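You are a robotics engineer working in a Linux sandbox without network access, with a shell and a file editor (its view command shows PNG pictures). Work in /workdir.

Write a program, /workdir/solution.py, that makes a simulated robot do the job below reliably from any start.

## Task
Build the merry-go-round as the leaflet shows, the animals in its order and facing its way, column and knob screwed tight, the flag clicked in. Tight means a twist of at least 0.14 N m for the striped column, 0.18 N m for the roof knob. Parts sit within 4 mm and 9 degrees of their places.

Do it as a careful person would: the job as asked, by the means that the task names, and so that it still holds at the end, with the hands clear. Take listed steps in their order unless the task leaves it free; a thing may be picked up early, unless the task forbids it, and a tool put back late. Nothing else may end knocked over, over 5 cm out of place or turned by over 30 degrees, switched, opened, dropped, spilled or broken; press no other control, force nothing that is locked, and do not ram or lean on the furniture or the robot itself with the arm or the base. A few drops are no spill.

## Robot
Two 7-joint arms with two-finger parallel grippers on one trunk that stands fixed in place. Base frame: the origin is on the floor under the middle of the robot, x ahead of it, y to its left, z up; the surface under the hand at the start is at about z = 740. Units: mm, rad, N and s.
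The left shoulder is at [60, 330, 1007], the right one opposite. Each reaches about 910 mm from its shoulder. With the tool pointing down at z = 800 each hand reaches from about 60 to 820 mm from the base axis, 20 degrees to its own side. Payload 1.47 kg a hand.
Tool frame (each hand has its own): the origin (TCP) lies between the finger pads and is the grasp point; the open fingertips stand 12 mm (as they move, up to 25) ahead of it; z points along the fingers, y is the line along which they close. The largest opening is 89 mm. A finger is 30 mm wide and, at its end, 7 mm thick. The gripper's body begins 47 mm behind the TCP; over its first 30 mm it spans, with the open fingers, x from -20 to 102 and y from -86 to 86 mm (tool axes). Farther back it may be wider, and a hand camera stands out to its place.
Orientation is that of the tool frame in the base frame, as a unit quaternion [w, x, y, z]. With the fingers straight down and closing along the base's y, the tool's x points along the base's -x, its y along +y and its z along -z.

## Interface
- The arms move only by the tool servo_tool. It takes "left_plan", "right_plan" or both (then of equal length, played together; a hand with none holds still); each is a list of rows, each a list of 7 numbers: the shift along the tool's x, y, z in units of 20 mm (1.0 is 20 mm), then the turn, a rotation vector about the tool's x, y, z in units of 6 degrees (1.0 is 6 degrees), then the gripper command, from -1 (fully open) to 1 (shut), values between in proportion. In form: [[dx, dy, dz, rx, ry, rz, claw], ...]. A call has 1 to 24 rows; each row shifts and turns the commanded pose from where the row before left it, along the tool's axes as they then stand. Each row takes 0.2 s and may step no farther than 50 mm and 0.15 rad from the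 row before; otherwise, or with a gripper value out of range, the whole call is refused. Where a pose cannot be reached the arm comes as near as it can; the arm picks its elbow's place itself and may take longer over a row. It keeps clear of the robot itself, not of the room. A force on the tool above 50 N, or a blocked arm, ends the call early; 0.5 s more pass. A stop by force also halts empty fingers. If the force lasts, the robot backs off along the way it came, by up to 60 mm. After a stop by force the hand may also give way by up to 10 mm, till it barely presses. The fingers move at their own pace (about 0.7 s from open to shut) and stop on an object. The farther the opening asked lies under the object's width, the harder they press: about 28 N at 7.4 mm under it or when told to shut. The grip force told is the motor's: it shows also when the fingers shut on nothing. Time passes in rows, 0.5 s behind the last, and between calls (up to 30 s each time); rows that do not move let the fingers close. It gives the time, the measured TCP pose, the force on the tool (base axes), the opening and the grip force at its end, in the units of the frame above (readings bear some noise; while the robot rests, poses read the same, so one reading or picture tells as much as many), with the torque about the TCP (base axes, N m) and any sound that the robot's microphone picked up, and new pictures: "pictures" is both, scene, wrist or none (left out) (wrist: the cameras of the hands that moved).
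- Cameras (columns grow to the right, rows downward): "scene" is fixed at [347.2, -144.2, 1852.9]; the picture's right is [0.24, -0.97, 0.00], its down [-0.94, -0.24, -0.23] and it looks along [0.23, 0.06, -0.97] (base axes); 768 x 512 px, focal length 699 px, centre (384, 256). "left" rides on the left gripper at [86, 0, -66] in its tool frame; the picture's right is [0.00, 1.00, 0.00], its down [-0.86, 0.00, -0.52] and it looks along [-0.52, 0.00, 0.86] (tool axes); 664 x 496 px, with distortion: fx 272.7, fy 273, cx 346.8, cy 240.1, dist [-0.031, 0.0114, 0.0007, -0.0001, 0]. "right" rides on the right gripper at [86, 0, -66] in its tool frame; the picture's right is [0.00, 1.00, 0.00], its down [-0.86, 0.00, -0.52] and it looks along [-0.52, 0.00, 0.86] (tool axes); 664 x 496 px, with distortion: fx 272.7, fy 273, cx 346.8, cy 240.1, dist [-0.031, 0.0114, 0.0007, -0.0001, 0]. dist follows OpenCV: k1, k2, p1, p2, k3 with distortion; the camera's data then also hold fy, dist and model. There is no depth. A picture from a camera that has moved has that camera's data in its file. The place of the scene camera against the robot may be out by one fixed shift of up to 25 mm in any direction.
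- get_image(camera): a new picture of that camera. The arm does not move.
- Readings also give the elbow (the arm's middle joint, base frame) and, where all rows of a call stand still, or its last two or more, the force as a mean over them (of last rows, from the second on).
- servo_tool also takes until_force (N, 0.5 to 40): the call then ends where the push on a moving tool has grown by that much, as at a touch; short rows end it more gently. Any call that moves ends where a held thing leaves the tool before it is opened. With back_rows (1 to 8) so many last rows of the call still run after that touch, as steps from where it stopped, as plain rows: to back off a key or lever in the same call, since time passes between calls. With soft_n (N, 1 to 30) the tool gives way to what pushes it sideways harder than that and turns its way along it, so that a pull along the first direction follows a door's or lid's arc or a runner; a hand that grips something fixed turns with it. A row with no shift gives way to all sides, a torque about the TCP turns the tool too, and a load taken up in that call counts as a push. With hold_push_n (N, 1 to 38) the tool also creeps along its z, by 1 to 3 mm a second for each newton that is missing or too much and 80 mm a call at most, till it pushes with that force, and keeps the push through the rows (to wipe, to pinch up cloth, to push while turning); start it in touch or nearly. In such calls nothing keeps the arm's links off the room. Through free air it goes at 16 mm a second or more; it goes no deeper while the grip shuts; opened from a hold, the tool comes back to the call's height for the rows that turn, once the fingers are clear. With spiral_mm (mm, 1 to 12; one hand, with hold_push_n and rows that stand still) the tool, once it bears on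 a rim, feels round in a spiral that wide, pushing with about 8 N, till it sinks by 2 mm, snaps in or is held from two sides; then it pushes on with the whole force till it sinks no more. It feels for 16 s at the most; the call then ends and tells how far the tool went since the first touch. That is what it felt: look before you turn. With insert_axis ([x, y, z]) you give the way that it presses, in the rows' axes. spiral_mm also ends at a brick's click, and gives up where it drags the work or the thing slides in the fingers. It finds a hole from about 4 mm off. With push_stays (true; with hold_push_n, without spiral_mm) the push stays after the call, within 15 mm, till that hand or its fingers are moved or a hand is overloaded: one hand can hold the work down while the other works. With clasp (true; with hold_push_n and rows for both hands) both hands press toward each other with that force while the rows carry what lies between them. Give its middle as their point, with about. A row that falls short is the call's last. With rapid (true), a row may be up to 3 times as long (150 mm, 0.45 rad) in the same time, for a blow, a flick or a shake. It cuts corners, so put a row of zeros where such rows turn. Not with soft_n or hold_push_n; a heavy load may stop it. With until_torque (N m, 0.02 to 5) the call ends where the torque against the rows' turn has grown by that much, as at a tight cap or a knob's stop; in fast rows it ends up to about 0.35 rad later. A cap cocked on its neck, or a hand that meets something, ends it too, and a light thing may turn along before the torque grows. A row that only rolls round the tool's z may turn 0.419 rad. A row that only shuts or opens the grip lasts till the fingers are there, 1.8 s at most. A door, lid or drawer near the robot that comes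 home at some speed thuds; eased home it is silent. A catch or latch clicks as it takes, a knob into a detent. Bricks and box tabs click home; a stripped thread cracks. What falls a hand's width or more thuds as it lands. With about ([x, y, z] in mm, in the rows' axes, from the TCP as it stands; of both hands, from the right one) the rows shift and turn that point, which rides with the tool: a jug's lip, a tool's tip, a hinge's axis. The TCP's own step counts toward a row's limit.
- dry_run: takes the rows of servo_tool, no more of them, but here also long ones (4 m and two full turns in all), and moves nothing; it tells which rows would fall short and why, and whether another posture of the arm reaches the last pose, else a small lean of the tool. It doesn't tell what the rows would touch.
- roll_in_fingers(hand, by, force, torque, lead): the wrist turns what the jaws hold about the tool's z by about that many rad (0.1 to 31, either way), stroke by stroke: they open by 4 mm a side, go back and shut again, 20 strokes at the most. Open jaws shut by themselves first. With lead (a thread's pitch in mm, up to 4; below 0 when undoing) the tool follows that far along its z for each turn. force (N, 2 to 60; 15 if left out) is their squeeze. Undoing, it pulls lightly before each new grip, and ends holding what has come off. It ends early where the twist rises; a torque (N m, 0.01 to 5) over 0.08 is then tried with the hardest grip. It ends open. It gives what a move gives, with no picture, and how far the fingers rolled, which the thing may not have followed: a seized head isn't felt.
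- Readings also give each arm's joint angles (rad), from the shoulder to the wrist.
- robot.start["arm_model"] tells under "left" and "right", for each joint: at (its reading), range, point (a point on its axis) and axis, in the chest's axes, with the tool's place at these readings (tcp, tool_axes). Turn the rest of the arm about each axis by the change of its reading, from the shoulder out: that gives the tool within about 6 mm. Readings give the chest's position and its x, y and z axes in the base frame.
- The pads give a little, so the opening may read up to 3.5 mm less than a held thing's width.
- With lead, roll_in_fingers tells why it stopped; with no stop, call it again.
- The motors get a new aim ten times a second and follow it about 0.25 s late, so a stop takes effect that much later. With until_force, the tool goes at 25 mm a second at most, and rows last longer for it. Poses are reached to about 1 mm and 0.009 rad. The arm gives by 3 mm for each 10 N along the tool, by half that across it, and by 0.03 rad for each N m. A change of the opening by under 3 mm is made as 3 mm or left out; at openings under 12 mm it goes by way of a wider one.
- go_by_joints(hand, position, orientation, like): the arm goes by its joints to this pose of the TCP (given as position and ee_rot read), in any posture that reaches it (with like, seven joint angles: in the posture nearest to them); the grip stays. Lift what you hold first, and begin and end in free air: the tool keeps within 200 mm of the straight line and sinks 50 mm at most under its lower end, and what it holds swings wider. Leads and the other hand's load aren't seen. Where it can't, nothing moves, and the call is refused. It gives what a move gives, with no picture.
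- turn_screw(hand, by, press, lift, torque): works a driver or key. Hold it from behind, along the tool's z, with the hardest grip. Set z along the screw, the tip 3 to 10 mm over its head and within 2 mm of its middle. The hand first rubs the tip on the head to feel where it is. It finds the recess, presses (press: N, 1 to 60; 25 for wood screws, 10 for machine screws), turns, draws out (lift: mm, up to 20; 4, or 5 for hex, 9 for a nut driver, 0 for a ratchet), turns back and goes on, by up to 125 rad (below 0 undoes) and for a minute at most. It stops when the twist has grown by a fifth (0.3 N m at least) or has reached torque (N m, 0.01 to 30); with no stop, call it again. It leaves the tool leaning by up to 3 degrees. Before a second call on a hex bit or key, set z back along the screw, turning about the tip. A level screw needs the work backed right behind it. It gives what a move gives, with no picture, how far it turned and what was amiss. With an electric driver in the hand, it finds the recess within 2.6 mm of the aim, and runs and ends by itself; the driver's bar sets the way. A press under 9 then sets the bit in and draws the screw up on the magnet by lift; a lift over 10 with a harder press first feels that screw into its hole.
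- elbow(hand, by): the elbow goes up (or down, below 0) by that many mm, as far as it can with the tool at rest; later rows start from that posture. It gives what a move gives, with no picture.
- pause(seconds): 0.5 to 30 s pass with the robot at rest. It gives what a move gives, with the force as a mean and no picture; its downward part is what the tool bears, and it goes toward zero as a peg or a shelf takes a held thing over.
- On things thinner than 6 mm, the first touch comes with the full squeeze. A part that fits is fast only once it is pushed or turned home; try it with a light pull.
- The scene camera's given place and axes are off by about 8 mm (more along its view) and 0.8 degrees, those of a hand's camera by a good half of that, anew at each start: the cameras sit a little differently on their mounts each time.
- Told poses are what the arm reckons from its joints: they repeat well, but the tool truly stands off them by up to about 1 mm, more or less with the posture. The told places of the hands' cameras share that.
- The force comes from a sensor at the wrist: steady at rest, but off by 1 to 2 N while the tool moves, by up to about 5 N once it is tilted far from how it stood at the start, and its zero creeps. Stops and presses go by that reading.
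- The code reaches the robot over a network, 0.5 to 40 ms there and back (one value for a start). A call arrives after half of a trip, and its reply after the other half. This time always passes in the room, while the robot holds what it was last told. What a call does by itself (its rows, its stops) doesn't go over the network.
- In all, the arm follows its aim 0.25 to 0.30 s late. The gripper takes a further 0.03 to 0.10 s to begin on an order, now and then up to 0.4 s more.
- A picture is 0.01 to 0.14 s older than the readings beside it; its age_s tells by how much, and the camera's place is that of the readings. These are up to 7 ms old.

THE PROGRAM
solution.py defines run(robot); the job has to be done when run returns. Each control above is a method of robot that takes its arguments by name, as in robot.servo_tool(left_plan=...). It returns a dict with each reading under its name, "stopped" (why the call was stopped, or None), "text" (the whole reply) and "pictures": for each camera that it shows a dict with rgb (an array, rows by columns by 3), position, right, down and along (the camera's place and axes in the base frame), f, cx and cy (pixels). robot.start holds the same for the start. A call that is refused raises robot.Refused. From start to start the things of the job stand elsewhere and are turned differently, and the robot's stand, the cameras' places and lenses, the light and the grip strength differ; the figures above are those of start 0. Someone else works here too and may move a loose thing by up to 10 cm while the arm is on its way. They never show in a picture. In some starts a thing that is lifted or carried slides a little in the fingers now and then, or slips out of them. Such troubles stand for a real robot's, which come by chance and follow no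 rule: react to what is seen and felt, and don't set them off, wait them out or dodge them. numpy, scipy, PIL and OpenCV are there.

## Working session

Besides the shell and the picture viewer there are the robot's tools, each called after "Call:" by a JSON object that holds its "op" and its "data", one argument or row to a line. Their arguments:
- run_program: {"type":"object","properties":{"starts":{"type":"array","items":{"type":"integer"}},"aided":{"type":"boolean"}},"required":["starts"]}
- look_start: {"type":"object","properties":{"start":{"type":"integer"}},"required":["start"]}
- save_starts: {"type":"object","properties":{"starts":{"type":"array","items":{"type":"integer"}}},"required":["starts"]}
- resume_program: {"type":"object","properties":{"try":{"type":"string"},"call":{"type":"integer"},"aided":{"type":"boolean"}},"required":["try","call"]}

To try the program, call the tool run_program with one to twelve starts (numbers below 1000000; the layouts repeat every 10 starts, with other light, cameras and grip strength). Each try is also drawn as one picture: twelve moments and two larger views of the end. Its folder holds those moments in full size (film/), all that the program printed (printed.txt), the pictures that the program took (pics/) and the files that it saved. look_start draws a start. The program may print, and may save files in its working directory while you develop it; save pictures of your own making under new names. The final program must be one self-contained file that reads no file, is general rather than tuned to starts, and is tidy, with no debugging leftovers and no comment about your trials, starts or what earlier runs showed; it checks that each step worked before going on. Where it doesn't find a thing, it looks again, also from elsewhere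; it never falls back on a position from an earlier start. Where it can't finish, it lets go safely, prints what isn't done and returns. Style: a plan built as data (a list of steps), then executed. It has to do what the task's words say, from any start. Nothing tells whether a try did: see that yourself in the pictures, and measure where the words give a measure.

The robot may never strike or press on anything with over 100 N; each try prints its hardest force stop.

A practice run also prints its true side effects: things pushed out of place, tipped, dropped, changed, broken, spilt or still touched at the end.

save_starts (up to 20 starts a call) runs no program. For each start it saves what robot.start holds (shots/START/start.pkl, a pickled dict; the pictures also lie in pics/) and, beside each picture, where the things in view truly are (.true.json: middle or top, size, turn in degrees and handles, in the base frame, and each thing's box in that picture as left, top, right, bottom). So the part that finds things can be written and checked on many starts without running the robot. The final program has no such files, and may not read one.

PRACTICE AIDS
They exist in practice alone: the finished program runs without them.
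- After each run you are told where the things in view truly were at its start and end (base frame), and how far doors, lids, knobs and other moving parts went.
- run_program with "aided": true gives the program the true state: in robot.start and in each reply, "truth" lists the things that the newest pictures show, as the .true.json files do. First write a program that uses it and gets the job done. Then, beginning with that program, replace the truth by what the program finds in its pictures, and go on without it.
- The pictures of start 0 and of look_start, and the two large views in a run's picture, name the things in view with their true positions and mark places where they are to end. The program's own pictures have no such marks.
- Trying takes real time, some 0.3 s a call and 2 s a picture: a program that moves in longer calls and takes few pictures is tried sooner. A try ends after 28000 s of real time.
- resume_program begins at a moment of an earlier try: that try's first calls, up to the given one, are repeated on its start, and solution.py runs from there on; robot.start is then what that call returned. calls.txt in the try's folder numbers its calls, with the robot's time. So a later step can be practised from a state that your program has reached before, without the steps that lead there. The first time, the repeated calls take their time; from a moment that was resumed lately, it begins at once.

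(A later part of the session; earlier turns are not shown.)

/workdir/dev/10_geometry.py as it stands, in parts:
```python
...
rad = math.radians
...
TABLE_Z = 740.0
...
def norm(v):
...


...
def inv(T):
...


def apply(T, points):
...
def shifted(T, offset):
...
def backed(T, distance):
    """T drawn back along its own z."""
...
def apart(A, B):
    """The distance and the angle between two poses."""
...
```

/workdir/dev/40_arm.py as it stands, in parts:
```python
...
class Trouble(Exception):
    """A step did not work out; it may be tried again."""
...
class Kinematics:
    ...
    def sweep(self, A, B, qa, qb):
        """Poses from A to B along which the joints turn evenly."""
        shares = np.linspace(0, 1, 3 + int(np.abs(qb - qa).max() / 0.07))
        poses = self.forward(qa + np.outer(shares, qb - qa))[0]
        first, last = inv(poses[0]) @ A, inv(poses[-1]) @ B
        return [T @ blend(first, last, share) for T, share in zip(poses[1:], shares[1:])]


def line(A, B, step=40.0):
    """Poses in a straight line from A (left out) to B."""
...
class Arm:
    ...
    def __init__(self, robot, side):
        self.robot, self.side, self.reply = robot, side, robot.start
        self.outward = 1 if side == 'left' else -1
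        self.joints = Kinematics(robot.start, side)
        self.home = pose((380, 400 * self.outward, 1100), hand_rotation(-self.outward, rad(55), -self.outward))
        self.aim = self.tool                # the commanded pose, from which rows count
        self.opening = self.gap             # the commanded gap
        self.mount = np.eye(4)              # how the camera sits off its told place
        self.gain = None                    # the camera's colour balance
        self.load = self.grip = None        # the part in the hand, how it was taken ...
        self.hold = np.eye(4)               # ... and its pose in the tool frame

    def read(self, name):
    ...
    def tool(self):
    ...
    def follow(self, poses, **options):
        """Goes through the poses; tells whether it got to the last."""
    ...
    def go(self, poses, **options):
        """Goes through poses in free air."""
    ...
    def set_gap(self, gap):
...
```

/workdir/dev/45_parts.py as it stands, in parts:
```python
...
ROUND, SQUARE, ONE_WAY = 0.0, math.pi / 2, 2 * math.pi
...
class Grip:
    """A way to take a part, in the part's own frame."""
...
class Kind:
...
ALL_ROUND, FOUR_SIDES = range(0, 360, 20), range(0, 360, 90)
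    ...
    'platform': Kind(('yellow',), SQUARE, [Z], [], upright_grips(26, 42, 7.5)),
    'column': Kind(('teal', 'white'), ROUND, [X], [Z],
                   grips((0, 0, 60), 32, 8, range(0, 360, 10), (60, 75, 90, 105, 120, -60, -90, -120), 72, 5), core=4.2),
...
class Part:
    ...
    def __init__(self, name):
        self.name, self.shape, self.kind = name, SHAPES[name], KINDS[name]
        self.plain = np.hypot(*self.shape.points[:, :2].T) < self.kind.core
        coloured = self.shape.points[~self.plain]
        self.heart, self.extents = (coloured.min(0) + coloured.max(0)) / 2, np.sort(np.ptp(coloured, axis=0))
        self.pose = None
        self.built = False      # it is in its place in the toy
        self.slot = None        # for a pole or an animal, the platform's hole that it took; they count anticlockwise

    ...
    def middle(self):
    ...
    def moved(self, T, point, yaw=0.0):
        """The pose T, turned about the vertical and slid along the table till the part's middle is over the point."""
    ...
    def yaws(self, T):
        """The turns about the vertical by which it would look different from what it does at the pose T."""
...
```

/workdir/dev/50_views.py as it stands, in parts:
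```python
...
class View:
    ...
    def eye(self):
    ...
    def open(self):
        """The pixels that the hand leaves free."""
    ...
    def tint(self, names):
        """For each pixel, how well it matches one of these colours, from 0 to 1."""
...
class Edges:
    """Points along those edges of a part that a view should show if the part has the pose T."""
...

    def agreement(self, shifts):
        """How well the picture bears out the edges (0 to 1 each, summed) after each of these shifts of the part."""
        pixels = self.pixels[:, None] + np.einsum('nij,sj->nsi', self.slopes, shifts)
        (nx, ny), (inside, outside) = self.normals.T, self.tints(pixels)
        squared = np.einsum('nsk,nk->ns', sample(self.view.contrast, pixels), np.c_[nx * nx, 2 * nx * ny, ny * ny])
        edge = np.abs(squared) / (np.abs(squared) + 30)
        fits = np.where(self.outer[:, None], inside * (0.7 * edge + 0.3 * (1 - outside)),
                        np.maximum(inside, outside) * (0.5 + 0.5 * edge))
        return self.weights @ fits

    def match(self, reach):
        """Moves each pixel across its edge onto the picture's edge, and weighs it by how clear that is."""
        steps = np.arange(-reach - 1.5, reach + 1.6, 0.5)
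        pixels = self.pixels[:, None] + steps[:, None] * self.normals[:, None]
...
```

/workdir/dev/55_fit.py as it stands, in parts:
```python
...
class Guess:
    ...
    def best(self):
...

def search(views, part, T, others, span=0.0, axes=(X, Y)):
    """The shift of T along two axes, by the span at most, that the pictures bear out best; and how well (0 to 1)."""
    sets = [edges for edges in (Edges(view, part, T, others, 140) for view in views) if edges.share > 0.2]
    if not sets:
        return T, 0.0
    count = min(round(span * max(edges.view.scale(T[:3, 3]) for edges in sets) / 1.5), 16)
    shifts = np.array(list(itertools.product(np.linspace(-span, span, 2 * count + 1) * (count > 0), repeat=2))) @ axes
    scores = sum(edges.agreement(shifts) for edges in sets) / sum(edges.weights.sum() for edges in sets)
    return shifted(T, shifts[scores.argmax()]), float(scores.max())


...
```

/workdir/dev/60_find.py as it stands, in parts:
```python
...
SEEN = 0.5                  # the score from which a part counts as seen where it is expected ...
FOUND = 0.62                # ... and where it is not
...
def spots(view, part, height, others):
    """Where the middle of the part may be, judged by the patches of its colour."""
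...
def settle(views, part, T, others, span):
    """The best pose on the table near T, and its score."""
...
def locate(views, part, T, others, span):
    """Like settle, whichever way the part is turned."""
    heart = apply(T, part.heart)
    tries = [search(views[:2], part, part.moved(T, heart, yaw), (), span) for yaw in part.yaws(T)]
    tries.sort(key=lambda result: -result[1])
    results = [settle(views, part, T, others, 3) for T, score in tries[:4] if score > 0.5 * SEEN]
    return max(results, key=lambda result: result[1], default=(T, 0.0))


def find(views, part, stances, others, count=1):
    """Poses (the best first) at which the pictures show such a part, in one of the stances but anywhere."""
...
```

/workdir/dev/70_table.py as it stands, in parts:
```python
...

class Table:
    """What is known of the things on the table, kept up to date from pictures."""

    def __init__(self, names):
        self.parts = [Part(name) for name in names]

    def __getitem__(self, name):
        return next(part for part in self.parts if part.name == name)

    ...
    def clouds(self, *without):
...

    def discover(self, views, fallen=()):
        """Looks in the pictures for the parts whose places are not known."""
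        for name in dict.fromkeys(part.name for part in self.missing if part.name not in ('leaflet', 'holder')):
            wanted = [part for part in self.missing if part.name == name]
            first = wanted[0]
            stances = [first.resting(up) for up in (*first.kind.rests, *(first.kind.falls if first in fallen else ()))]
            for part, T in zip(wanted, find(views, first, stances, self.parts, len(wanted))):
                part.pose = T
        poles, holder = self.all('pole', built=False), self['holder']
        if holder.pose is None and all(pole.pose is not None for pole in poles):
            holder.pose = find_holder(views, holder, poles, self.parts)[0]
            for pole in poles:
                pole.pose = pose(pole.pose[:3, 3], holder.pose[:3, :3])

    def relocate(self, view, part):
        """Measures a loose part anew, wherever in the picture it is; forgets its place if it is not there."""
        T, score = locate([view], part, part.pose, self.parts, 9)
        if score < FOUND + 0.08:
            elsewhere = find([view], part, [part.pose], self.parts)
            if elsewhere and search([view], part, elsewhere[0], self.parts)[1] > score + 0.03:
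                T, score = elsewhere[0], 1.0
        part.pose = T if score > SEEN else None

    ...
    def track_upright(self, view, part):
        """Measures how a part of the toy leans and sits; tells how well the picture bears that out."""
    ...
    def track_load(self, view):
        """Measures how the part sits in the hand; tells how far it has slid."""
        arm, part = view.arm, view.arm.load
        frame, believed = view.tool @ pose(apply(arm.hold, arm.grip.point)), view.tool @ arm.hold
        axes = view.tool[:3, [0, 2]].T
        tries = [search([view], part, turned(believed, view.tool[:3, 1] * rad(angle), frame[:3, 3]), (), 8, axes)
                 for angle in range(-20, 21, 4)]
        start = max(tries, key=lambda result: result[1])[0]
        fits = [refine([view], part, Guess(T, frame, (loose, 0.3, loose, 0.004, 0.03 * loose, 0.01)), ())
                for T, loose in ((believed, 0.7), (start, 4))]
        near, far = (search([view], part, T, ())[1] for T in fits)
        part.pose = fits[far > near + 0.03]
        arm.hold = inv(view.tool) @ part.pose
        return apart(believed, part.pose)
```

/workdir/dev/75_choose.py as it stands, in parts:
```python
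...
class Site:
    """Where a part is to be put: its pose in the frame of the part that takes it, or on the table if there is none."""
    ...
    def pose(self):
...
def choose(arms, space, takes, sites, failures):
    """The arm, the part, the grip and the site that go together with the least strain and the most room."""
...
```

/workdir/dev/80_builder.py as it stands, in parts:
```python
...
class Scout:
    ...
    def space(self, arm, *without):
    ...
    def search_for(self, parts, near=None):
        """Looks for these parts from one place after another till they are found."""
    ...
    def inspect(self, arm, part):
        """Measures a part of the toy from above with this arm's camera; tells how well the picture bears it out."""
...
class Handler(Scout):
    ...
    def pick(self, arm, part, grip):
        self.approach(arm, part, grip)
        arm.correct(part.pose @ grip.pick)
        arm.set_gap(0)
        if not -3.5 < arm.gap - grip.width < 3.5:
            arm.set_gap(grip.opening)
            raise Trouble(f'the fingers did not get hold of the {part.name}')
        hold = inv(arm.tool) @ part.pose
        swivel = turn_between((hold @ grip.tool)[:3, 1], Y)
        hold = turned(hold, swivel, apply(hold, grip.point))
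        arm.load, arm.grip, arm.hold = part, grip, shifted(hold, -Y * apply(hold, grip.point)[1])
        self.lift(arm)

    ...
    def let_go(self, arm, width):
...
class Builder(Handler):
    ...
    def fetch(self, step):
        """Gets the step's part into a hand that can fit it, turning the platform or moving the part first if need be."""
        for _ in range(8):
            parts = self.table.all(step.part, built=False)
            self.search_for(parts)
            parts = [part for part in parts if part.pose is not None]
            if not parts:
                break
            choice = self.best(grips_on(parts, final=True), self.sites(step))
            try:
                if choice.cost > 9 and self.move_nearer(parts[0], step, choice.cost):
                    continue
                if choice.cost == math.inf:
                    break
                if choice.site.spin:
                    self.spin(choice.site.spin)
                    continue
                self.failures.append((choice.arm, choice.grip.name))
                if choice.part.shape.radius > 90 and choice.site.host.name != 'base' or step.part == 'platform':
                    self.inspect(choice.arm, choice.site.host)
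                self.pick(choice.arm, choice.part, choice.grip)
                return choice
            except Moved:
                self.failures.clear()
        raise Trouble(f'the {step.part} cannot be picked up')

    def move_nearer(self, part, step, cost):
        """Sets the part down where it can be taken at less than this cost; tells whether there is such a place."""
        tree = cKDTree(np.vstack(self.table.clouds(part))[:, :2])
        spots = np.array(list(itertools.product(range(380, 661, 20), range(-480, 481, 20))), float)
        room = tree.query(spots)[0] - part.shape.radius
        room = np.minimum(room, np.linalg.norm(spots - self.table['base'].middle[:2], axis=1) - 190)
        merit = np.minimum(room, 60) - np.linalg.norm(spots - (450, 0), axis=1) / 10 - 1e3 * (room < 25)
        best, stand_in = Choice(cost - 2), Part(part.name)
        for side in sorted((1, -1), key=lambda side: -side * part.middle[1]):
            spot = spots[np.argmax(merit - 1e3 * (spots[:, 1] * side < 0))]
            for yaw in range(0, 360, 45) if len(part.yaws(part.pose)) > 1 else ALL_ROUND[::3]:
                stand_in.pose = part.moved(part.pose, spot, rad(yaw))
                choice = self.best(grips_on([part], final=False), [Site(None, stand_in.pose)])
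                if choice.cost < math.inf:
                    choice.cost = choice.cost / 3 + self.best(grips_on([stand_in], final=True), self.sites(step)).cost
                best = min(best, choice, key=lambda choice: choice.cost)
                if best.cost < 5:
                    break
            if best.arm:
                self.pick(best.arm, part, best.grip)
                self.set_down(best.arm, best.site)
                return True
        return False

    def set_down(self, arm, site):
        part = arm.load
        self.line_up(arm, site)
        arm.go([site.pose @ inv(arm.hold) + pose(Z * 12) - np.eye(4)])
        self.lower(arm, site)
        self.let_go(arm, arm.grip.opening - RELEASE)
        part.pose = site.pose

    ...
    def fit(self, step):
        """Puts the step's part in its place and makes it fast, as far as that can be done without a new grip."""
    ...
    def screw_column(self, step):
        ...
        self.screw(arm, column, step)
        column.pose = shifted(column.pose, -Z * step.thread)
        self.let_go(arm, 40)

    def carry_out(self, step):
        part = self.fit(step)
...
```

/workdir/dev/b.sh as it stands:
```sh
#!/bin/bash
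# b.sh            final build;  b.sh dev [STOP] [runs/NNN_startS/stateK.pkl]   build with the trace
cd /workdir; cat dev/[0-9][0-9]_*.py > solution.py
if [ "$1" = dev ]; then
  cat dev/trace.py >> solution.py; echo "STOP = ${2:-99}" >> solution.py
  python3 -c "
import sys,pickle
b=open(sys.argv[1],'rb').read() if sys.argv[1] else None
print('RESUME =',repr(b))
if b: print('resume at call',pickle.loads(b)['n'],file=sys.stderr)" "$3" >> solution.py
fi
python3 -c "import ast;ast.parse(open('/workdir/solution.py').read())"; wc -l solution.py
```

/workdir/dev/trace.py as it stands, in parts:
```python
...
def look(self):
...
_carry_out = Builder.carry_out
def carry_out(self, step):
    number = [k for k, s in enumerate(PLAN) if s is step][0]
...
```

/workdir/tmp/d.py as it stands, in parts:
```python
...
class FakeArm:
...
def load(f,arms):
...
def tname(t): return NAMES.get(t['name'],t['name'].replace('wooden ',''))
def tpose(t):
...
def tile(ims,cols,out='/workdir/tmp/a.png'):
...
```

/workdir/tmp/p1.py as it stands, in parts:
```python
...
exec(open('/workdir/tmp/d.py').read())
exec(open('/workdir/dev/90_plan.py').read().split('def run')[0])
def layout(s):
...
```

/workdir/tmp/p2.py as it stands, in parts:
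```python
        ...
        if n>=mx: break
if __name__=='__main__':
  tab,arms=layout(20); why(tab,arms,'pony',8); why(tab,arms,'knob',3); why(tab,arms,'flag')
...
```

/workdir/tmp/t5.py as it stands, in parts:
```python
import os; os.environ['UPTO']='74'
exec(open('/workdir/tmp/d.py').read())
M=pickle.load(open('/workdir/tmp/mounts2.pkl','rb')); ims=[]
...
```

Call:
{"op": "resume_program", "data": {
  "try": "027_start3",
  "call": 82,
  "aided": true
}}

```text
start 3: the program ran to its end; ended at 304 s after 62 calls; force stops 0; side effects: none; picture: runs/028_start3/film.png
truly, at the start (base frame, mm): merry-go-round base middle [588.0, -67.0, 783.0], turned -87.0 degrees; bearing ring middle [631.0, -487.0, 744.0], turned 123.0 degrees; round platform middle [558.0, 169.0, 756.0], turned 88.0 degrees; square pole middle [735.0, 260.0, 805.0], turned -90.0 degrees; wooden pony middle [368.0, 246.0, 773.0], turned -116.0 degrees; square pole middle [735.0, 205.0, 805.0], turned -90.0 degrees; wooden elephant middle [333.0, 335.0, 770.0], turned -3.0 degrees; square pole middle [735.0, 150.0, 805.0], turned -90.0 degrees; wooden rabbit middle [797.0, 339.0, 774.0], turned -94.0 degrees; square pole middle [735.0, 95.0, 805.0], turned -90.0 degrees; wooden lion middle [603.0, 361.0, 768.0], turned -39.0 degrees; striped roof middle [596.0, -323.0, 763.0], turned -87.0 degrees; crown ring middle [589.0, -580.0, 744.0], turned 97.0 degrees; striped column middle [442.0, -221.0, 756.0], turned -83.0 degrees; roof knob middle [759.0, -222.0, 753.0], turned 41.0 degrees; peg flag middle [433.0, -76.0, 745.0], turned -55.0 degrees
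truly, at the end (base frame, mm): merry-go-round base middle [588.0, -67.0, 783.0], turned -87.0 degrees; round platform middle [588.0, -67.0, 796.0], turned 70.0 degrees; square pole middle [735.0, 260.0, 805.0], turned -90.0 degrees; wooden pony middle [368.0, 246.0, 773.0], turned -116.0 degrees; square pole middle [735.0, 205.0, 805.0], turned -90.0 degrees; wooden elephant middle [333.0, 335.0, 770.0], turned -3.0 degrees; square pole middle [735.0, 150.0, 805.0], turned -90.0 degrees; wooden rabbit middle [797.0, 339.0, 774.0], turned -94.0 degrees; square pole middle [735.0, 95.0, 805.0], turned -90.0 degrees; wooden lion middle [603.0, 361.0, 768.0], turned -39.0 degrees; striped roof middle [596.0, -323.0, 763.0], turned -87.0 degrees; crown ring middle [589.0, -580.0, 744.0], turned 97.0 degrees; striped column middle [442.0, -221.0, 756.0], turned -83.0 degrees; roof knob middle [759.0, -222.0, 753.0], turned 41.0 degrees; peg flag middle [433.0, -76.0, 745.0], turned -55.0 degrees
 step)
  File "solution.py", line 1649, in carry_out
    part = self.fit(step)
  File "solution.py", line 1600, in fit
    choice = self.fetch(step)
  File "solution.py", line 1540, in fetch
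    raise Trouble(f'the {step.part} cannot be picked up')
<run_path>.Trouble: the column cannot be picked up
```

```bash
cd /workdir; cat runs/028_start3/log.txt | cut -c1-200
```

```text
  82 == step 0 bearing ring t=None cpu=0 pics=0
  82 best [72] [18] -> 1.3 R (48, 340, 0, 0, 0) site(base,None,0) 
  82 pick R bearing ring (48, 340, 0, 0, 0)
  86  relocate v86 bearing ring -> None bearing ring off [-0.6  0.6 -0.2] yaw -0 tilt 0/0.0
  88  relocate v88 bearing ring -> None bearing ring off [-0.8  0.6 -0.3] yaw -0 tilt 0/0.0
  92 line_up R site(base,None,0)
  93  track_load v93 -> (6.39,0.10) bearing ring off [-6.4  2.1 -3.7] yaw -0 tilt 0/5.5
  93  lookout v93 site(base,None,0) -> [570 -66 877]z[ -1   0 -10]x[10  0 -1] 
  96  track_load v96 -> (6.96,0.10) bearing ring off [-0.2 -0.1  0.2] yaw 0 tilt 5/5.4
  96  track_toy v96 -> True base off [-0.4  0.4  0.4] yaw 0 tilt 0/0.1
  96  track_upright v96 base -> 0.86 base off [-0.2  0.5 -0.2] yaw 0 tilt 0/0.3
  99  track_load v99 -> (0.28,0.00) bearing ring off [ 0.2  0.4 -0.2] yaw 0 tilt 0/0.2
  99 enter R site(base,None,0) bearing ring
 102 lower R site(base,None,0)
 104  servo r [587.9 -66.4 797.1] F [ 0.4 -0.5  0.6] gap 47.5 stopped in row 7 (right hand): touch
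 106 == step 1 platform t=223.4 cpu=9 pics=5
 106 best [72] [18] -> 0.8 L (42, 340, 0, 0, 0) site(base,None,0) 
 106 inspect L base
 114  track_toy v114 -> True base off [-0.1  1.2 -0.2] yaw 0 tilt 0/0.3
 114  track_upright v114 base -> 0.67 base off [-0.3  1.2  0.4] yaw 0 tilt 0/0.1
 114 pick L platform (42, 340, 0, 0, 0)
 117  relocate v117 platform -> None platform off [-0.2  0.8  0.2] yaw 0 tilt 0/0.1
 117  relocate v117 pony -> None 
 119  relocate v119 platform -> None platform off [-0.2  0.5  0.2] yaw 1 tilt 0/0.1
 123 line_up L site(base,None,0)
 124  track_load v124 -> (0.24,0.01) platform off [-0.5 -0.1 -0.6] yaw -0 tilt 0/0.3
 127  track_toy v127 -> True base off [-0.3  1.2  0.4] yaw 0 tilt 0/0.1
 128  track_load v128 -> (0.33,0.00) platform off [0.1 0.3 0.3] yaw 0 tilt 0/0.3
 128 enter L site(base,None,0) platform
 131 lower L site(base,None,0)
 135 == step 2 column t=281.3 cpu=17 pics=11
 135 best [28] [18] -> 0.9 R (32, 180, 75, 0, 0) site(base,None,0) 
 135 pick R column (32, 180, 75, 0, 0)
 144  relocate v144 column -> None column off [519.3 731.1  -0. ] yaw -0 tilt 90/90.0
 144  !! Moved the column has been moved
 144 best [28] [18] -> inf None None None 
 144 move_nearer column column inf
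 144  best [28] [1] -> inf None None None 
 144  best [28] [1] -> inf None None None 
 144  best [28] [1] -> inf None None None 
 144  best [28] [1] -> inf None None None 
 144  best [28] [1] -> inf None None None 
 144  best [28] [1] -> inf None None None 
 144  best [28] [1] -> inf None None None 
 144  best [28] [1] -> inf None None None 
 144  best [28] [1] -> inf None None None 
 144  best [28] [1] -> inf None None None 
 144  best [28] [1] -> inf None None None 
 144  best [28] [1] -> inf None None None 
 144  best [28] [1] -> inf None None None 
 144  best [28] [1] -> inf None None None 
 144  best [28] [1] -> inf None None None 
 144  best [28] [1] -> inf None None None 
 144 Traceback (most recent call last):
  File "solution.py", line 1791, in run
    try: _run(Spy(robot))
         ~~~~^^^^^^^^^^^^
  File "solution.py", line 1688, in run
    builder.carry_out(step)
    ~~~~~~~~~~~~~~~~~^^^^^^
  File "solution.py", line 1776, in carry_out
    return _carry_out(self, step)
  File "solution.py", line 1649, in carry_out
    part = self.fit(step)
  File "solution.py", line 1600, in fit
    choice = self.fetch(step)
  File "solution.py", line 1540, in fetch
    raise Trouble(f'the {step.part} cannot be picked up')
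<run_path>.Trouble: the column cannot be picked up

 144 == end t=304.3 cpu=20 pics=12
```

```bash
cd /workdir; cat > tmp/w.py <<'E'
# w.py RUN n1 n2 ... : overlay believed parts (before that picture was used) on saved views
import os; os.environ['UPTO']='89'
exec(open('/workdir/tmp/d.py').read())
def restore(f):
    p=pickle.load(open(f,'rb')); a=FakeArm(p['side']); a.mount=p['mount']; a.gain=p['gain']; v=load(f,{p['side']:a})
    tab=Table([q[0] for q in p['parts']])
    for part,q in zip(tab.parts,p['parts']): part.pose,part.built,part.slot=q[1:]
    if p['load']:
        a.hold=p['load'][1]; a.grip=Grip(**p['load'][2]); a.load=min([q for q in tab.parts if q.name==p['load'][0] and q.pose is not None],key=lambda q:norm(q.pose[:3,3]-(v.tool@a.hold)[:3,3]))
    return v,tab
def draw(v,tab,k=1.0,box=(0,0,664,400)):
    im=np.clip(v.rgb[...,::-1],0,255).astype(np.uint8)[box[1]:box[3],box[0]:box[2]]; im=cv2.resize(im,None,fx=k,fy=k,interpolation=cv2.INTER_CUBIC)
    for p in tab.parts:
        if p.pose is not None and apply(inv(v.eye),p.middle)[2]>20:
            for u in ((Edges(v,p,p.pose,tab.parts).pixels-box[:2]+.5)*k-.5).round().astype(int): cv2.circle(im,tuple(u.tolist()),0,(255,255,0),-1)
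    cv2.putText(im,v.name,(3,12),0,0.45,(0,255,255)); return im
if __name__=='__main__':
    d=glob.glob(f'/workdir/runs/{sys.argv[1]}*')[0]; ims=[]
    for a in sys.argv[2:]:
        n,*o=a.split(':'); v,tab=restore(f'{d}/v{n}.pkl')
        if o: b=tuple(map(int,o[0].split(','))); ims.append(draw(v,tab,min(664/(b[2]-b[0]),400/(b[3]-b[1])),b))
        else: ims.append(draw(v,tab))
    tile(ims,min(2,len(ims)))
E
python3 tmp/w.py 028 93 96 144 124; grep -n "" runs/028_start3/calls.txt | sed -n '130,146p'
```

```text
130:130 271.6 s servo_tool
131:131 274.6 s servo_tool
132:132 276.6 s servo_tool
133:133 278.6 s servo_tool
134:134 279.5 s servo_tool
135:135 281.3 s servo_tool
136:136 281.8 s dry_run
137:137 287.2 s servo_tool
138:138 289.8 s servo_tool
139:139 291.0 s servo_tool
140:140 291.2 s dry_run
141:141 297.1 s servo_tool
142:142 302.5 s servo_tool
143:143 304.3 s servo_tool
144:144 304.3 s get_image
```

View /workdir/tmp/a.png

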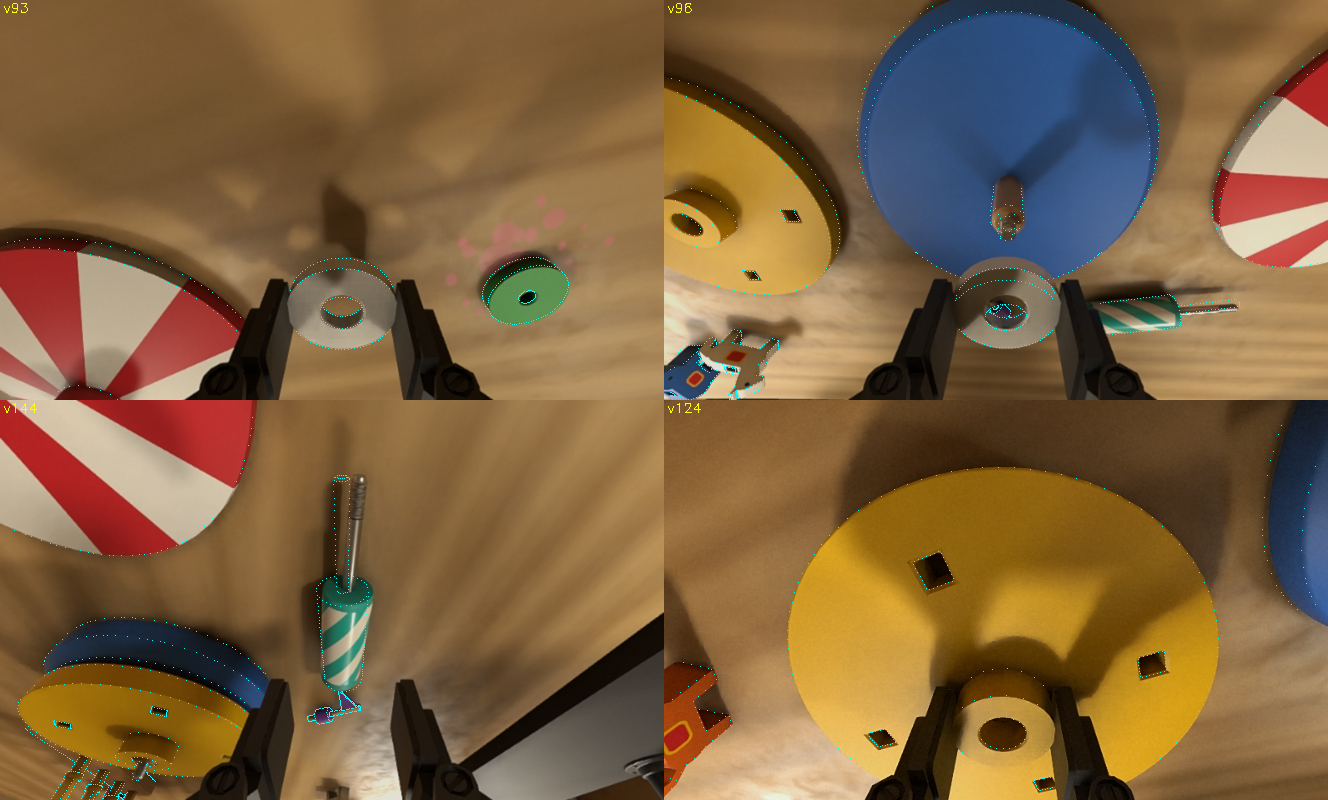

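```bash
cd /workdir; export OMP_NUM_THREADS=1; cat > tmp/h.py <<'E'
exec(open('/workdir/tmp/w.py').read().rsplit("if __name__",1)[0])
def V(run,n): return restore(glob.glob(f'/workdir/runs/{run}*/v{n}.pkl')[0])
def true(v,name,near=None):
    ts=[tpose(t) for t in v.truth if tname(t)==name]
    return min(ts,key=lambda T:norm(T[:3,3]-near[:3,3])) if near is not None else ts[0]
E
cat > tmp/q.py <<'E'
exec(open('/workdir/tmp/h.py').read())
v,tab=V('028',144); p=tab['column']; Tt=true(v,'column')
print(search([v],p,Tt,tab.parts)[1], search([v],p,p.pose,tab.parts)[1], Tt[:3,3],p.pose[:3,3])
heart=apply(p.pose,p.heart)
for yaw in p.yaws(p.pose): 
    T,s=search([v],p,p.moved(p.pose,heart,yaw),(),9); print(round(np.degrees(yaw)),round(s,2),end='; ')
T,s=locate([v],p,p.pose,tab.parts,9); print('\nlocate',s,T[:3,3],T[:3,2],Tt[:3,2])
print(spots(v,p,756,tab.parts)); 
for T in find([v],p,[p.pose],tab.parts,5): print(T[:3,3],search([v],p,T,tab.parts)[1],Edges(v,p,T,tab.parts).share,len(Edges(v,p,T,tab.parts)))
ims=[cv2.cvtColor((v.tint(('teal','white'))*255).astype(np.uint8),cv2.COLOR_GRAY2BGR)[:400]]
v,tab=V('028',93); p=tab['bearing ring']; print(search([v],p,p.pose,())[1]); tab.track_load(v); print(search([v],p,p.pose,())[1])
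ims.append(cv2.cvtColor((v.tint(('white',))*255).astype(np.uint8),cv2.COLOR_GRAY2BGR)[:400]); print(v.hsv[280,320],v.hsv[265,340],v.hsv[240,300],v.hsv[335,340])
tile(ims,2)
E
python3 tmp/q.py
```

```text
0.6603004294116636 0.4629101963018177 [ 432.7013691  -145.26872863  756.        ] [ 430.11390998 -145.00040149  756.0025985 ]
0 0.55; 15 0.3; 30 0.23; 45 0.21; 60 0.18; 75 0.2; 90 0.23; 105 0.19; 120 0.22; 135 0.25; 150 0.3; 165 0.4; -180 0.5; -165 0.34; -150 0.26; -135 0.19; -120 0.17; -105 0.15; -90 0.14; -75 0.16; -60 0.18; -45 0.23; -30 0.26; -15 0.39; 
locate 0.5854055755509684 [ 430.04678111 -145.50662362  755.99722367] [ 0.16676301 -0.985997   -0.00012119] [ 0.12186934 -0.99254615  0.        ]
[array([940.40598565, 469.90047925, 756.        ]), array([ 436.32621337, -195.05974456,  756.        ])]
[921.03963612 445.25498747 756.00298032] 0.6527325234874904 0.5421686746987951 45
0.5487072464611966
0.62801005923537
[ 35.2108       0.23038387 116.13619   ] [32.643898   0.5005243 90.77653  ] [ 33.16057    0.502612 141.20586 ] [ 39.137474     0.23198414 178.89008   ]
```

View /workdir/tmp/a.png

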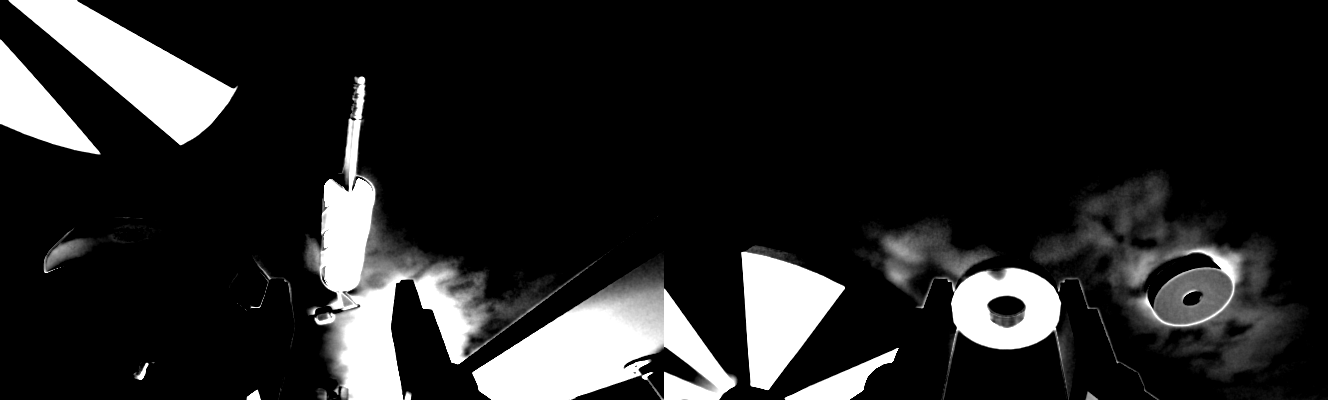

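```bash
cd /workdir; export OMP_NUM_THREADS=1; python3 - <<'E'
def sub(f,a,b,n=1):
    p='/workdir/dev/'+f; s=open(p).read(); assert s.count(a)>=1,(f,a); open(p,'w').write(s.replace(a,b))
sub('45_parts.py',"Kind(('teal', 'white'), ROUND","Kind(('teal', 'white', 'green'), ROUND")
sub('50_views.py','''    def agreement(self, shifts):
        """How well the picture bears out the edges (0 to 1 each, summed) after each of these shifts of the part."""
''','''    def agreement(self, shifts, present):
        """How well the picture bears out the edges (0 to 1 each) after each of these shifts of the part.

        If the part is known to be present, its colours count less: they are not to be relied on in the shade.
        """
''')
sub('50_views.py','''        fits = np.where(self.outer[:, None], inside * (0.7 * edge + 0.3 * (1 - outside)),
                        np.maximum(inside, outside) * (0.5 + 0.5 * edge))
        return self.weights @ fits
''','''        fits = np.where(self.outer[:, None], inside * (0.7 * edge + 0.3 * (1 - outside)),
                        np.maximum(inside, outside) * (0.5 + 0.5 * edge))
        if present:
            fits = 0.3 * fits + 0.7 * edge * (0.6 + 0.4 * np.where(self.outer[:, None], inside, np.maximum(inside, outside)))
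        weights = np.maximum(self.weights, 0.7 * present)
        return weights @ fits * self.weights.sum() / weights.sum()
''')
sub('55_fit.py',"span=0.0, axes=(X, Y)):","span=0.0, axes=(X, Y), present=False):")
sub('55_fit.py',"edges.agreement(shifts) for","edges.agreement(shifts, present) for")
sub('70_table.py',"frame[:3, 3]), (), 8, axes)","frame[:3, 3]), (), 8, axes, True)")
sub('70_table.py',"near, far = (search([view], part, T, ())[1] for T in fits)","near, far = (search([view], part, T, (), present=True)[1] for T in fits)")
sub('70_table.py','''        if score < FOUND + 0.08:
            elsewhere = find([view], part, [part.pose], self.parts)
            if elsewhere and search([view], part, elsewhere[0], self.parts)[1] > score + 0.03:
                T, score = elsewhere[0], 1.0
''','''        if score < FOUND + 0.08:
            for other in find([view], part, [part.pose], self.parts, 3):
                if apart(other, part.pose)[0] < NUDGE and search([view], part, other, self.parts)[1] > score + 0.05:
                    T, score = other, 1.0
''')
sub('70_table.py','''class Table:''','''NUDGE = 150.0               # how far from where it was a part is looked for first


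class Table:''')
sub('60_find.py','''    heart = apply(T, part.heart)
    tries = [search(views[:2], part, part.moved(T, heart, yaw), (), span) for yaw in part.yaws(T)]
    tries.sort(key=lambda result: -result[1])
    results = [settle(views, part, T, others, 3) for T, score in tries[:4] if score > 0.5 * SEEN]
    return max(results, key=lambda result: result[1], default=(T, 0.0))
''','''    def best(T, yaws, span):
        tries = [search(views[:2], part, part.moved(T, apply(T, part.heart), yaw), (), span) for yaw in yaws]
        return [T for T, score in sorted(tries, key=lambda result: -result[1]) if score > 0.5 * SEEN]

    yaws = part.yaws(T)
    rough = best(T, yaws, span)[:3]
    if len(yaws) > 1:
        rough = [(best(T, yaws[1] * np.linspace(-0.4, 0.4, 5), 3) or [T])[0] for T in rough]
    return max((settle(views, part, T, others, 3) for T in rough), key=lambda result: result[1], default=(T, 0.0))
''')
sub('40_arm.py',"max() / 0.07))","max() / 0.11))")
E
cat > tmp/q.py <<'E'
exec(open('/workdir/tmp/h.py').read())
v,tab=V('028',144); p=tab['column']; Tt=true(v,'column')
T,s=locate([v],p,p.pose,tab.parts,9); print('locate',s,T[:3,3],T[:3,2],Tt[:3,3],Tt[:3,2])
for n in (93,96,99,124,128):
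    v,tab=V('028',n); p=v.arm.load; t0=time.time(); print(search([v],p,p.pose,(),present=True)[1],tab.track_load(v),search([v],p,p.pose,(),present=True)[1],p.pose[:3,3]-true(v,p.name)[:3,3],time.time()-t0)
E
python3 tmp/q.py
```

```text
locate 0.6371450195229278 [ 432.93998022 -145.08934059  755.69307582] [ 0.1241646  -0.99226153 -0.00045166] [ 432.7013691  -145.26872863  756.        ] [ 0.12186934 -0.99254615  0.        ]
0.6688372791529591 (0.3920898157526947, 8.025071604105083e-05) 0.6940002978619668 [-0.73723112  0.40033819 -0.8800593 ] 0.23297929763793945
0.5548770150373953 (7.0634614870084, 0.09393571120394494) 0.8355782497001334 [-0.46598237 -0.12020436  0.24631312] 0.21197724342346191
0.8607520127579836 (0.28201191622068483, 0.002533724955028221) 0.856274347431334 [ 0.20651588  0.41535486 -0.24833309] 0.22762489318847656
0.8247970158023319 (0.2391931471740189, 0.006010614708426232) 0.8249156540337893 [-0.57665036 -0.13812046 -0.63455665] 0.3706026077270508
0.8447806828026073 (0.3318982960134794, 0.002259698502567469) 0.8739681799075124 [0.07519294 0.35594203 0.28926929] 0.3126192092895508
```

```bash
cd /workdir; export OMP_NUM_THREADS=1; cat > tmp/e.py <<'E'
def sub(f,a,b):
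    import glob
    p=glob.glob('/workdir/dev/'+f+'*')[0]; s=open(p).read(); assert s.count(a)>=1,(f,a); open(p,'w').write(s.replace(a,b))
def cut(f,a,b,new):
    import glob
    p=glob.glob('/workdir/dev/'+f+'*')[0]; s=open(p).read(); i=s.index(a); j=s.index(b,i+1) if b else len(s); open(p,'w').write(s[:i]+new+s[j:])
E
python3 - <<'E'
exec(open('/workdir/tmp/e.py').read())
sub('45',"        self.built = False ","        self.fallen = False     # it may lie in another way than it was laid out\n        self.built = False ")
sub('70',"def discover(self, views, fallen=()):","def discover(self, views):")
sub('70',"(first.kind.falls if first in fallen else ())","(first.kind.falls if first.fallen else ())")
cut('80',"    def carry_out(self, step):",None,'''    def confirm(self, arm, part):
        """Checks in a picture that the part has stayed in its place."""
        view = arm.look()
        if self.table.track_upright(view, part) < SEEN - 0.1 and self.inspect(arm, part) < SEEN - 0.1:
            part.built, part.pose, part.slot, part.fallen = False, None, None, True
            raise Trouble(f'the {part.name} is not in its place')

    def recover(self, trouble):
        """Empties the hands and draws them back; looks for a part that has fallen."""
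        for arm in self.arms:
            if arm.load:
                spot = self.free_spot(arm.load, arm.outward)
                rest = arm.load.moved(self.rested, spot)
                choice = choose([arm], self.space(arm), [(arm.load, arm.grip)], [Site(None, arm.load.moved(rest, spot, rad(yaw))) for yaw in ALL_ROUND], [], held=True)
                self.set_down(arm, choice.site)
            elif arm.aim[2, 3] < 1050:
                arm.set_gap(max(arm.gap, arm.opening) + 4 * (arm.opening < 5))
                arm.follow(line(arm.aim, backed(arm.aim, 50), 10))
        if isinstance(trouble, Dropped):
            part, near = trouble.part, np.r_[trouble.part.middle[:2], TABLE_Z]
            part.pose, part.fallen = None, True
            self.search_for([part], near)

    def carry_out(self, step):
        """Tells whether the step could be done."""
        part = None
        for _ in range(4):
            try:
                if part is None or not part.built:
                    arm, part = self.fit(step)
                if step.part == 'column':
                    arm = self.screw_column(step)
                self.confirm(arm, part)
                return True
            except Trouble as trouble:
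                print(f'{step.part}: {trouble}')
                self.recover(trouble)
        return False


''')
sub('80',"""        self.failures.clear()
        return part
""","""        self.failures.clear()
        return arm, part
""")
sub('80',"""        column.pose = shifted(column.pose, -Z * step.thread)
        self.let_go(arm, 40)
""","""        column.pose = shifted(column.pose, -Z * step.thread)
        self.let_go(arm, 40)
        return arm
""")
cut('80',"    def move_nearer(","        best, stand_in =",'''    def free_spot(self, part, side):
        """A place for the part on the left (1) or right (-1) of the table, with room round it and in easy reach."""
        spots = np.array(list(itertools.product(range(380, 661, 20), side * np.arange(0, 481, 20))), float)
        room = cKDTree(np.vstack(self.table.clouds(part))[:, :2]).query(spots)[0] - part.shape.radius
        room = np.minimum(room, np.linalg.norm(spots - self.table['base'].middle[:2], axis=1) - 190)
        return spots[np.argmax(np.minimum(room, 60) - np.linalg.norm(spots - (450, 0), axis=1) / 10 - 1e3 * (room < 25))]

    def move_nearer(self, part, step, cost):
        """Sets the part down where it can be taken at less than this cost; tells whether there is such a place."""
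''')
sub('80',"spot = spots[np.argmax(merit - 1e3 * (spots[:, 1] * side < 0))]","spot = self.free_spot(part, side)")
sub('80',"""                spot = self.free_spot(arm.load, arm.outward)
                rest = arm.load.moved(self.rested, spot)
                choice = choose([arm], self.space(arm), [(arm.load, arm.grip)], [Site(None, arm.load.moved(rest, spot, rad(yaw))) for yaw in ALL_ROUND], [], held=True)
                self.set_down(arm, choice.site)
""","""                self.set_down(arm, Site(None, arm.taken_from, 14.0 * (arm.load.name == 'pole')))
""")
sub('80',"        hold = inv(arm.tool) @ part.pose\n","        arm.taken_from, hold = part.pose, inv(arm.tool) @ part.pose\n")
sub('40',"        self.hold = np.eye(4)               # ... and its pose in the tool frame\n","        self.hold = self.taken_from = None  # ... its pose in the tool frame, and the one it had on the table\n")
sub('80',"arm.go([site.pose @ inv(arm.hold) + pose(Z * 12) - np.eye(4)])","arm.go([shifted(site.pose @ inv(arm.hold), Z * (site.travel + 8))])")
sub('90',"""        builder.carry_out(step)
""","""        if not builder.carry_out(step):
            break
""")
E
dev/b.sh dev
```

```text
1844 solution.py
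```

Call:
{"op": "run_program", "data": {
  "starts": [3,4,9,7],
  "aided": true
}}

```text
start 3: the program ran to its end; ended at 327 s after 165 calls; force stops 0; side effects: none; picture: runs/029_start3/film.png
truly, at the start (base frame, mm): merry-go-round base middle [588.0, -67.0, 783.0], turned -87.0 degrees; bearing ring middle [631.0, -487.0, 744.0], turned 123.0 degrees; round platform middle [558.0, 169.0, 756.0], turned 88.0 degrees; square pole middle [735.0, 260.0, 805.0], turned -90.0 degrees; wooden pony middle [368.0, 246.0, 773.0], turned -116.0 degrees; square pole middle [735.0, 205.0, 805.0], turned -90.0 degrees; wooden elephant middle [333.0, 335.0, 770.0], turned -3.0 degrees; square pole middle [735.0, 150.0, 805.0], turned -90.0 degrees; wooden rabbit middle [797.0, 339.0, 774.0], turned -94.0 degrees; square pole middle [735.0, 95.0, 805.0], turned -90.0 degrees; wooden lion middle [603.0, 361.0, 768.0], turned -39.0 degrees; striped roof middle [596.0, -323.0, 763.0], turned -87.0 degrees; crown ring middle [589.0, -580.0, 744.0], turned 97.0 degrees; striped column middle [442.0, -221.0, 756.0], turned -83.0 degrees; roof knob middle [759.0, -222.0, 753.0], turned 41.0 degrees; peg flag middle [433.0, -76.0, 745.0], turned -55.0 degrees
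truly, at the end (base frame, mm): merry-go-round base middle [588.0, -66.0, 783.0], turned -87.0 degrees; round platform middle [587.0, -66.0, 796.0], turned 69.0 degrees; square pole middle [735.0, 260.0, 805.0], turned -90.0 degrees; wooden pony middle [368.0, 246.0, 773.0], turned -116.0 degrees; square pole middle [735.0, 205.0, 805.0], turned -90.0 degrees; wooden elephant middle [333.0, 335.0, 770.0], turned -3.0 degrees; square pole middle [735.0, 150.0, 805.0], turned -90.0 degrees; wooden rabbit middle [797.0, 339.0, 774.0], turned -94.0 degrees; square pole middle [735.0, 95.0, 805.0], turned -90.0 degrees; wooden lion middle [603.0, 361.0, 768.0], turned -39.0 degrees; striped roof middle [596.0, -323.0, 763.0], turned -87.0 degrees; crown ring middle [589.0, -580.0, 744.0], turned 97.0 degrees; striped column middle [588.0, -66.0, 896.0], turned -161.0 degrees; roof knob middle [759.0, -222.0, 753.0], turned 41.0 degrees; peg flag middle [433.0, -76.0, 745.0], turned -55.0 degrees
column: no hand can get over the column
column: no hand can get over the column
column: no hand can get over the column
column: no hand can get over the column
arm, goal)
         ~~~~~~~^^^^^^^^^^^^^^^^^
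  File "solution.py", line 1257, in travel
    return arm.go(route)
           ~~~~~~^^^^^^^
  File "solution.py", line 398, in go
    raise Trouble(f'the {self.side} hand was stopped on its way')
<run_path>.Trouble: the right hand was stopped on its way

start 4: the program ran to its end; ended at 337 s after 176 calls; force stops 0; side effects: none; picture: runs/029_start4/film.png
truly, at the start (base frame, mm): merry-go-round base middle [554.0, -33.0, 783.0], turned -85.0 degrees; bearing ring middle [523.0, -451.0, 744.0], turned 54.0 degrees; round platform middle [579.0, 196.0, 756.0], turned 2.0 degrees; square pole middle [741.0, 353.0, 805.0], turned -95.0 degrees; wooden pony middle [474.0, 394.0, 773.0], turned -57.0 degrees; square pole middle [736.0, 299.0, 805.0], turned -95.0 degrees; wooden elephant middle [403.0, 268.0, 770.0], turned 116.0 degrees; square pole middle [732.0, 244.0, 805.0], turned -95.0 degrees; wooden rabbit middle [380.0, 416.0, 774.0], turned -67.0 degrees; square pole middle [727.0, 189.0, 805.0], turned -95.0 degrees; wooden lion middle [623.0, 472.0, 768.0], turned -136.0 degrees; striped roof middle [516.0, -269.0, 763.0], turned -85.0 degrees; crown ring middle [644.0, -510.0, 744.0], turned -20.0 degrees; striped column middle [695.0, -129.0, 756.0], turned -89.0 degrees; roof knob middle [712.0, -341.0, 753.0], turned -92.0 degrees; peg flag middle [742.0, -212.0, 745.0], turned 108.0 degrees
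truly, at the end (base frame, mm): merry-go-round base middle [555.0, -32.0, 783.0], turned -85.0 degrees; round platform middle [555.0, -32.0, 796.0], turned -20.0 degrees; square pole middle [741.0, 353.0, 805.0], turned -95.0 degrees; wooden pony middle [474.0, 394.0, 773.0], turned -57.0 degrees; square pole middle [736.0, 299.0, 805.0], turned -95.0 degrees; wooden elephant middle [403.0, 268.0, 770.0], turned 116.0 degrees; square pole middle [732.0, 244.0, 805.0], turned -95.0 degrees; wooden rabbit middle [380.0, 416.0, 774.0], turned -67.0 degrees; square pole middle [727.0, 189.0, 805.0], turned -95.0 degrees; wooden lion middle [623.0, 472.0, 768.0], turned -136.0 degrees; striped roof middle [516.0, -269.0, 763.0], turned -85.0 degrees; crown ring middle [644.0, -510.0, 744.0], turned -20.0 degrees; striped column middle [555.0, -32.0, 896.0], turned -159.0 degrees; roof knob middle [712.0, -341.0, 753.0], turned -92.0 degrees; peg flag middle [742.0, -212.0, 745.0], turned 108.0 degrees
column: no hand can get over the column
column: no hand can get over the column
column: no hand can get over the column
column: no hand can get over the column

start 9: the program ran to its end; ended at 550 s after 265 calls; force stops 0; side effects: none; picture: runs/029_start9/film.png
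truly, at the start (base frame, mm): merry-go-round base middle [530.0, 76.0, 783.0], turned -71.0 degrees; bearing ring middle [748.0, -104.0, 744.0], turned 43.0 degrees; round platform middle [448.0, 370.0, 756.0], turned -98.0 degrees; square pole middle [765.0, 415.0, 805.0], turned -91.0 degrees; wooden pony middle [816.0, 547.0, 773.0], turned -159.0 degrees; square pole middle [764.0, 360.0, 805.0], turned -91.0 degrees; wooden elephant middle [667.0, 456.0, 770.0], turned 7.0 degrees; square pole middle [763.0, 305.0, 805.0], turned -91.0 degrees; wooden rabbit middle [514.0, 581.0, 774.0], turned 19.0 degrees; square pole middle [762.0, 250.0, 805.0], turned -91.0 degrees; wooden lion middle [398.0, 548.0, 768.0], turned 61.0 degrees; striped roof middle [539.0, -305.0, 763.0], turned -78.0 degrees; crown ring middle [742.0, -423.0, 744.0], turned -91.0 degrees; striped column middle [730.0, 70.0, 756.0], turned -110.0 degrees; roof knob middle [531.0, -114.0, 753.0], turned -163.0 degrees; peg flag middle [650.0, 321.0, 745.0], turned 158.0 degrees
truly, at the end (base frame, mm): merry-go-round base middle [530.0, 76.0, 783.0], turned -71.0 degrees; round platform middle [530.0, 76.0, 796.0], turned -150.0 degrees; square pole middle [765.0, 415.0, 805.0], turned -91.0 degrees; wooden pony middle [816.0, 547.0, 773.0], turned -159.0 degrees; square pole middle [764.0, 360.0, 805.0], turned -91.0 degrees; wooden elephant middle [667.0, 456.0, 770.0], turned 7.0 degrees; square pole middle [763.0, 305.0, 805.0], turned -91.0 degrees; wooden rabbit middle [514.0, 581.0, 774.0], turned 19.0 degrees; square pole middle [762.0, 250.0, 805.0], turned -91.0 degrees; wooden lion middle [398.0, 548.0, 768.0], turned 61.0 degrees; striped roof middle [539.0, -305.0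, 763.0], turned -78.0 degrees; crown ring middle [742.0, -423.0, 744.0], turned -91.0 degrees; striped column middle [730.0, 70.0, 756.0], turned -110.0 degrees; roof knob middle [531.0, -114.0, 753.0], turned -163.0 degrees; peg flag middle [650.0, 321.0, 745.0], turned 158.0 degrees
column: the column cannot be picked up
column: the column cannot be picked up
column: the column cannot be picked up
column: the column cannot be picked up

start 7: the program ran to its end; ended at 304 s after 161 calls; force stops 0; side effects: none; picture: runs/029_start7/film.png
truly, at the start (base frame, mm): merry-go-round base middle [623.0, -166.0, 783.0], turned -98.0 degrees; bearing ring middle [714.0, -581.0, 744.0], turned 17.0 degrees; round platform middle [482.0, 76.0, 756.0], turned 171.0 degrees; square pole middle [746.0, 219.0, 805.0], turned -98.0 degrees; wooden pony middle [824.0, 214.0, 773.0], turned 69.0 degrees; square pole middle [738.0, 164.0, 805.0], turned -98.0 degrees; wooden elephant middle [637.0, 323.0, 770.0], turned -20.0 degrees; square pole middle [731.0, 110.0, 805.0], turned -98.0 degrees; wooden rabbit middle [486.0, 386.0, 774.0], turned -135.0 degrees; square pole middle [723.0, 55.0, 805.0], turned -98.0 degrees; wooden lion middle [405.0, 242.0, 768.0], turned -119.0 degrees; striped roof middle [424.0, -479.0, 763.0], turned 169.0 degrees; crown ring middle [830.0, -412.0, 744.0], turned -84.0 degrees; striped column middle [638.0, -449.0, 756.0], turned -94.0 degrees; roof knob middle [401.0, -231.0, 753.0], turned 14.0 degrees; peg flag middle [673.0, 160.0, 745.0], turned 123.0 degrees
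truly, at the end (base frame, mm): merry-go-round base middle [623.0, -166.0, 783.0], turned -98.0 degrees; bearing ring middle [623.0, -165.0, 776.0], turned 23.0 degrees; round platform middle [624.0, -166.0, 796.0], turned 138.0 degrees; square pole middle [746.0, 219.0, 805.0], turned -98.0 degrees; wooden pony middle [824.0, 214.0, 773.0], turned 69.0 degrees; square pole middle [738.0, 164.0, 805.0], turned -98.0 degrees; wooden elephant middle [637.0, 323.0, 770.0], turned -20.0 degrees; square pole middle [731.0, 110.0, 805.0], turned -98.0 degrees; wooden rabbit middle [486.0, 386.0, 774.0], turned -135.0 degrees; square pole middle [723.0, 55.0, 805.0], turned -98.0 degrees; wooden lion middle [405.0, 242.0, 768.0], turned -119.0 degrees; striped roof middle [424.0, -479.0, 763.0], turned 169.0 degrees; crown ring middle [830.0, -412.0, 744.0], turned -84.0 degrees; striped column middle [623.0, -166.0, 896.0], turned -141.0 degrees; roof knob middle [401.0, -231.0, 753.0], turned 14.0 degrees; peg flag middle [673.0, 160.0, 745.0], turned 123.0 degrees
column: no hand can get over the column
column: no hand can get over the column
column: no hand can get over the column
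column: no hand can get over the column
```

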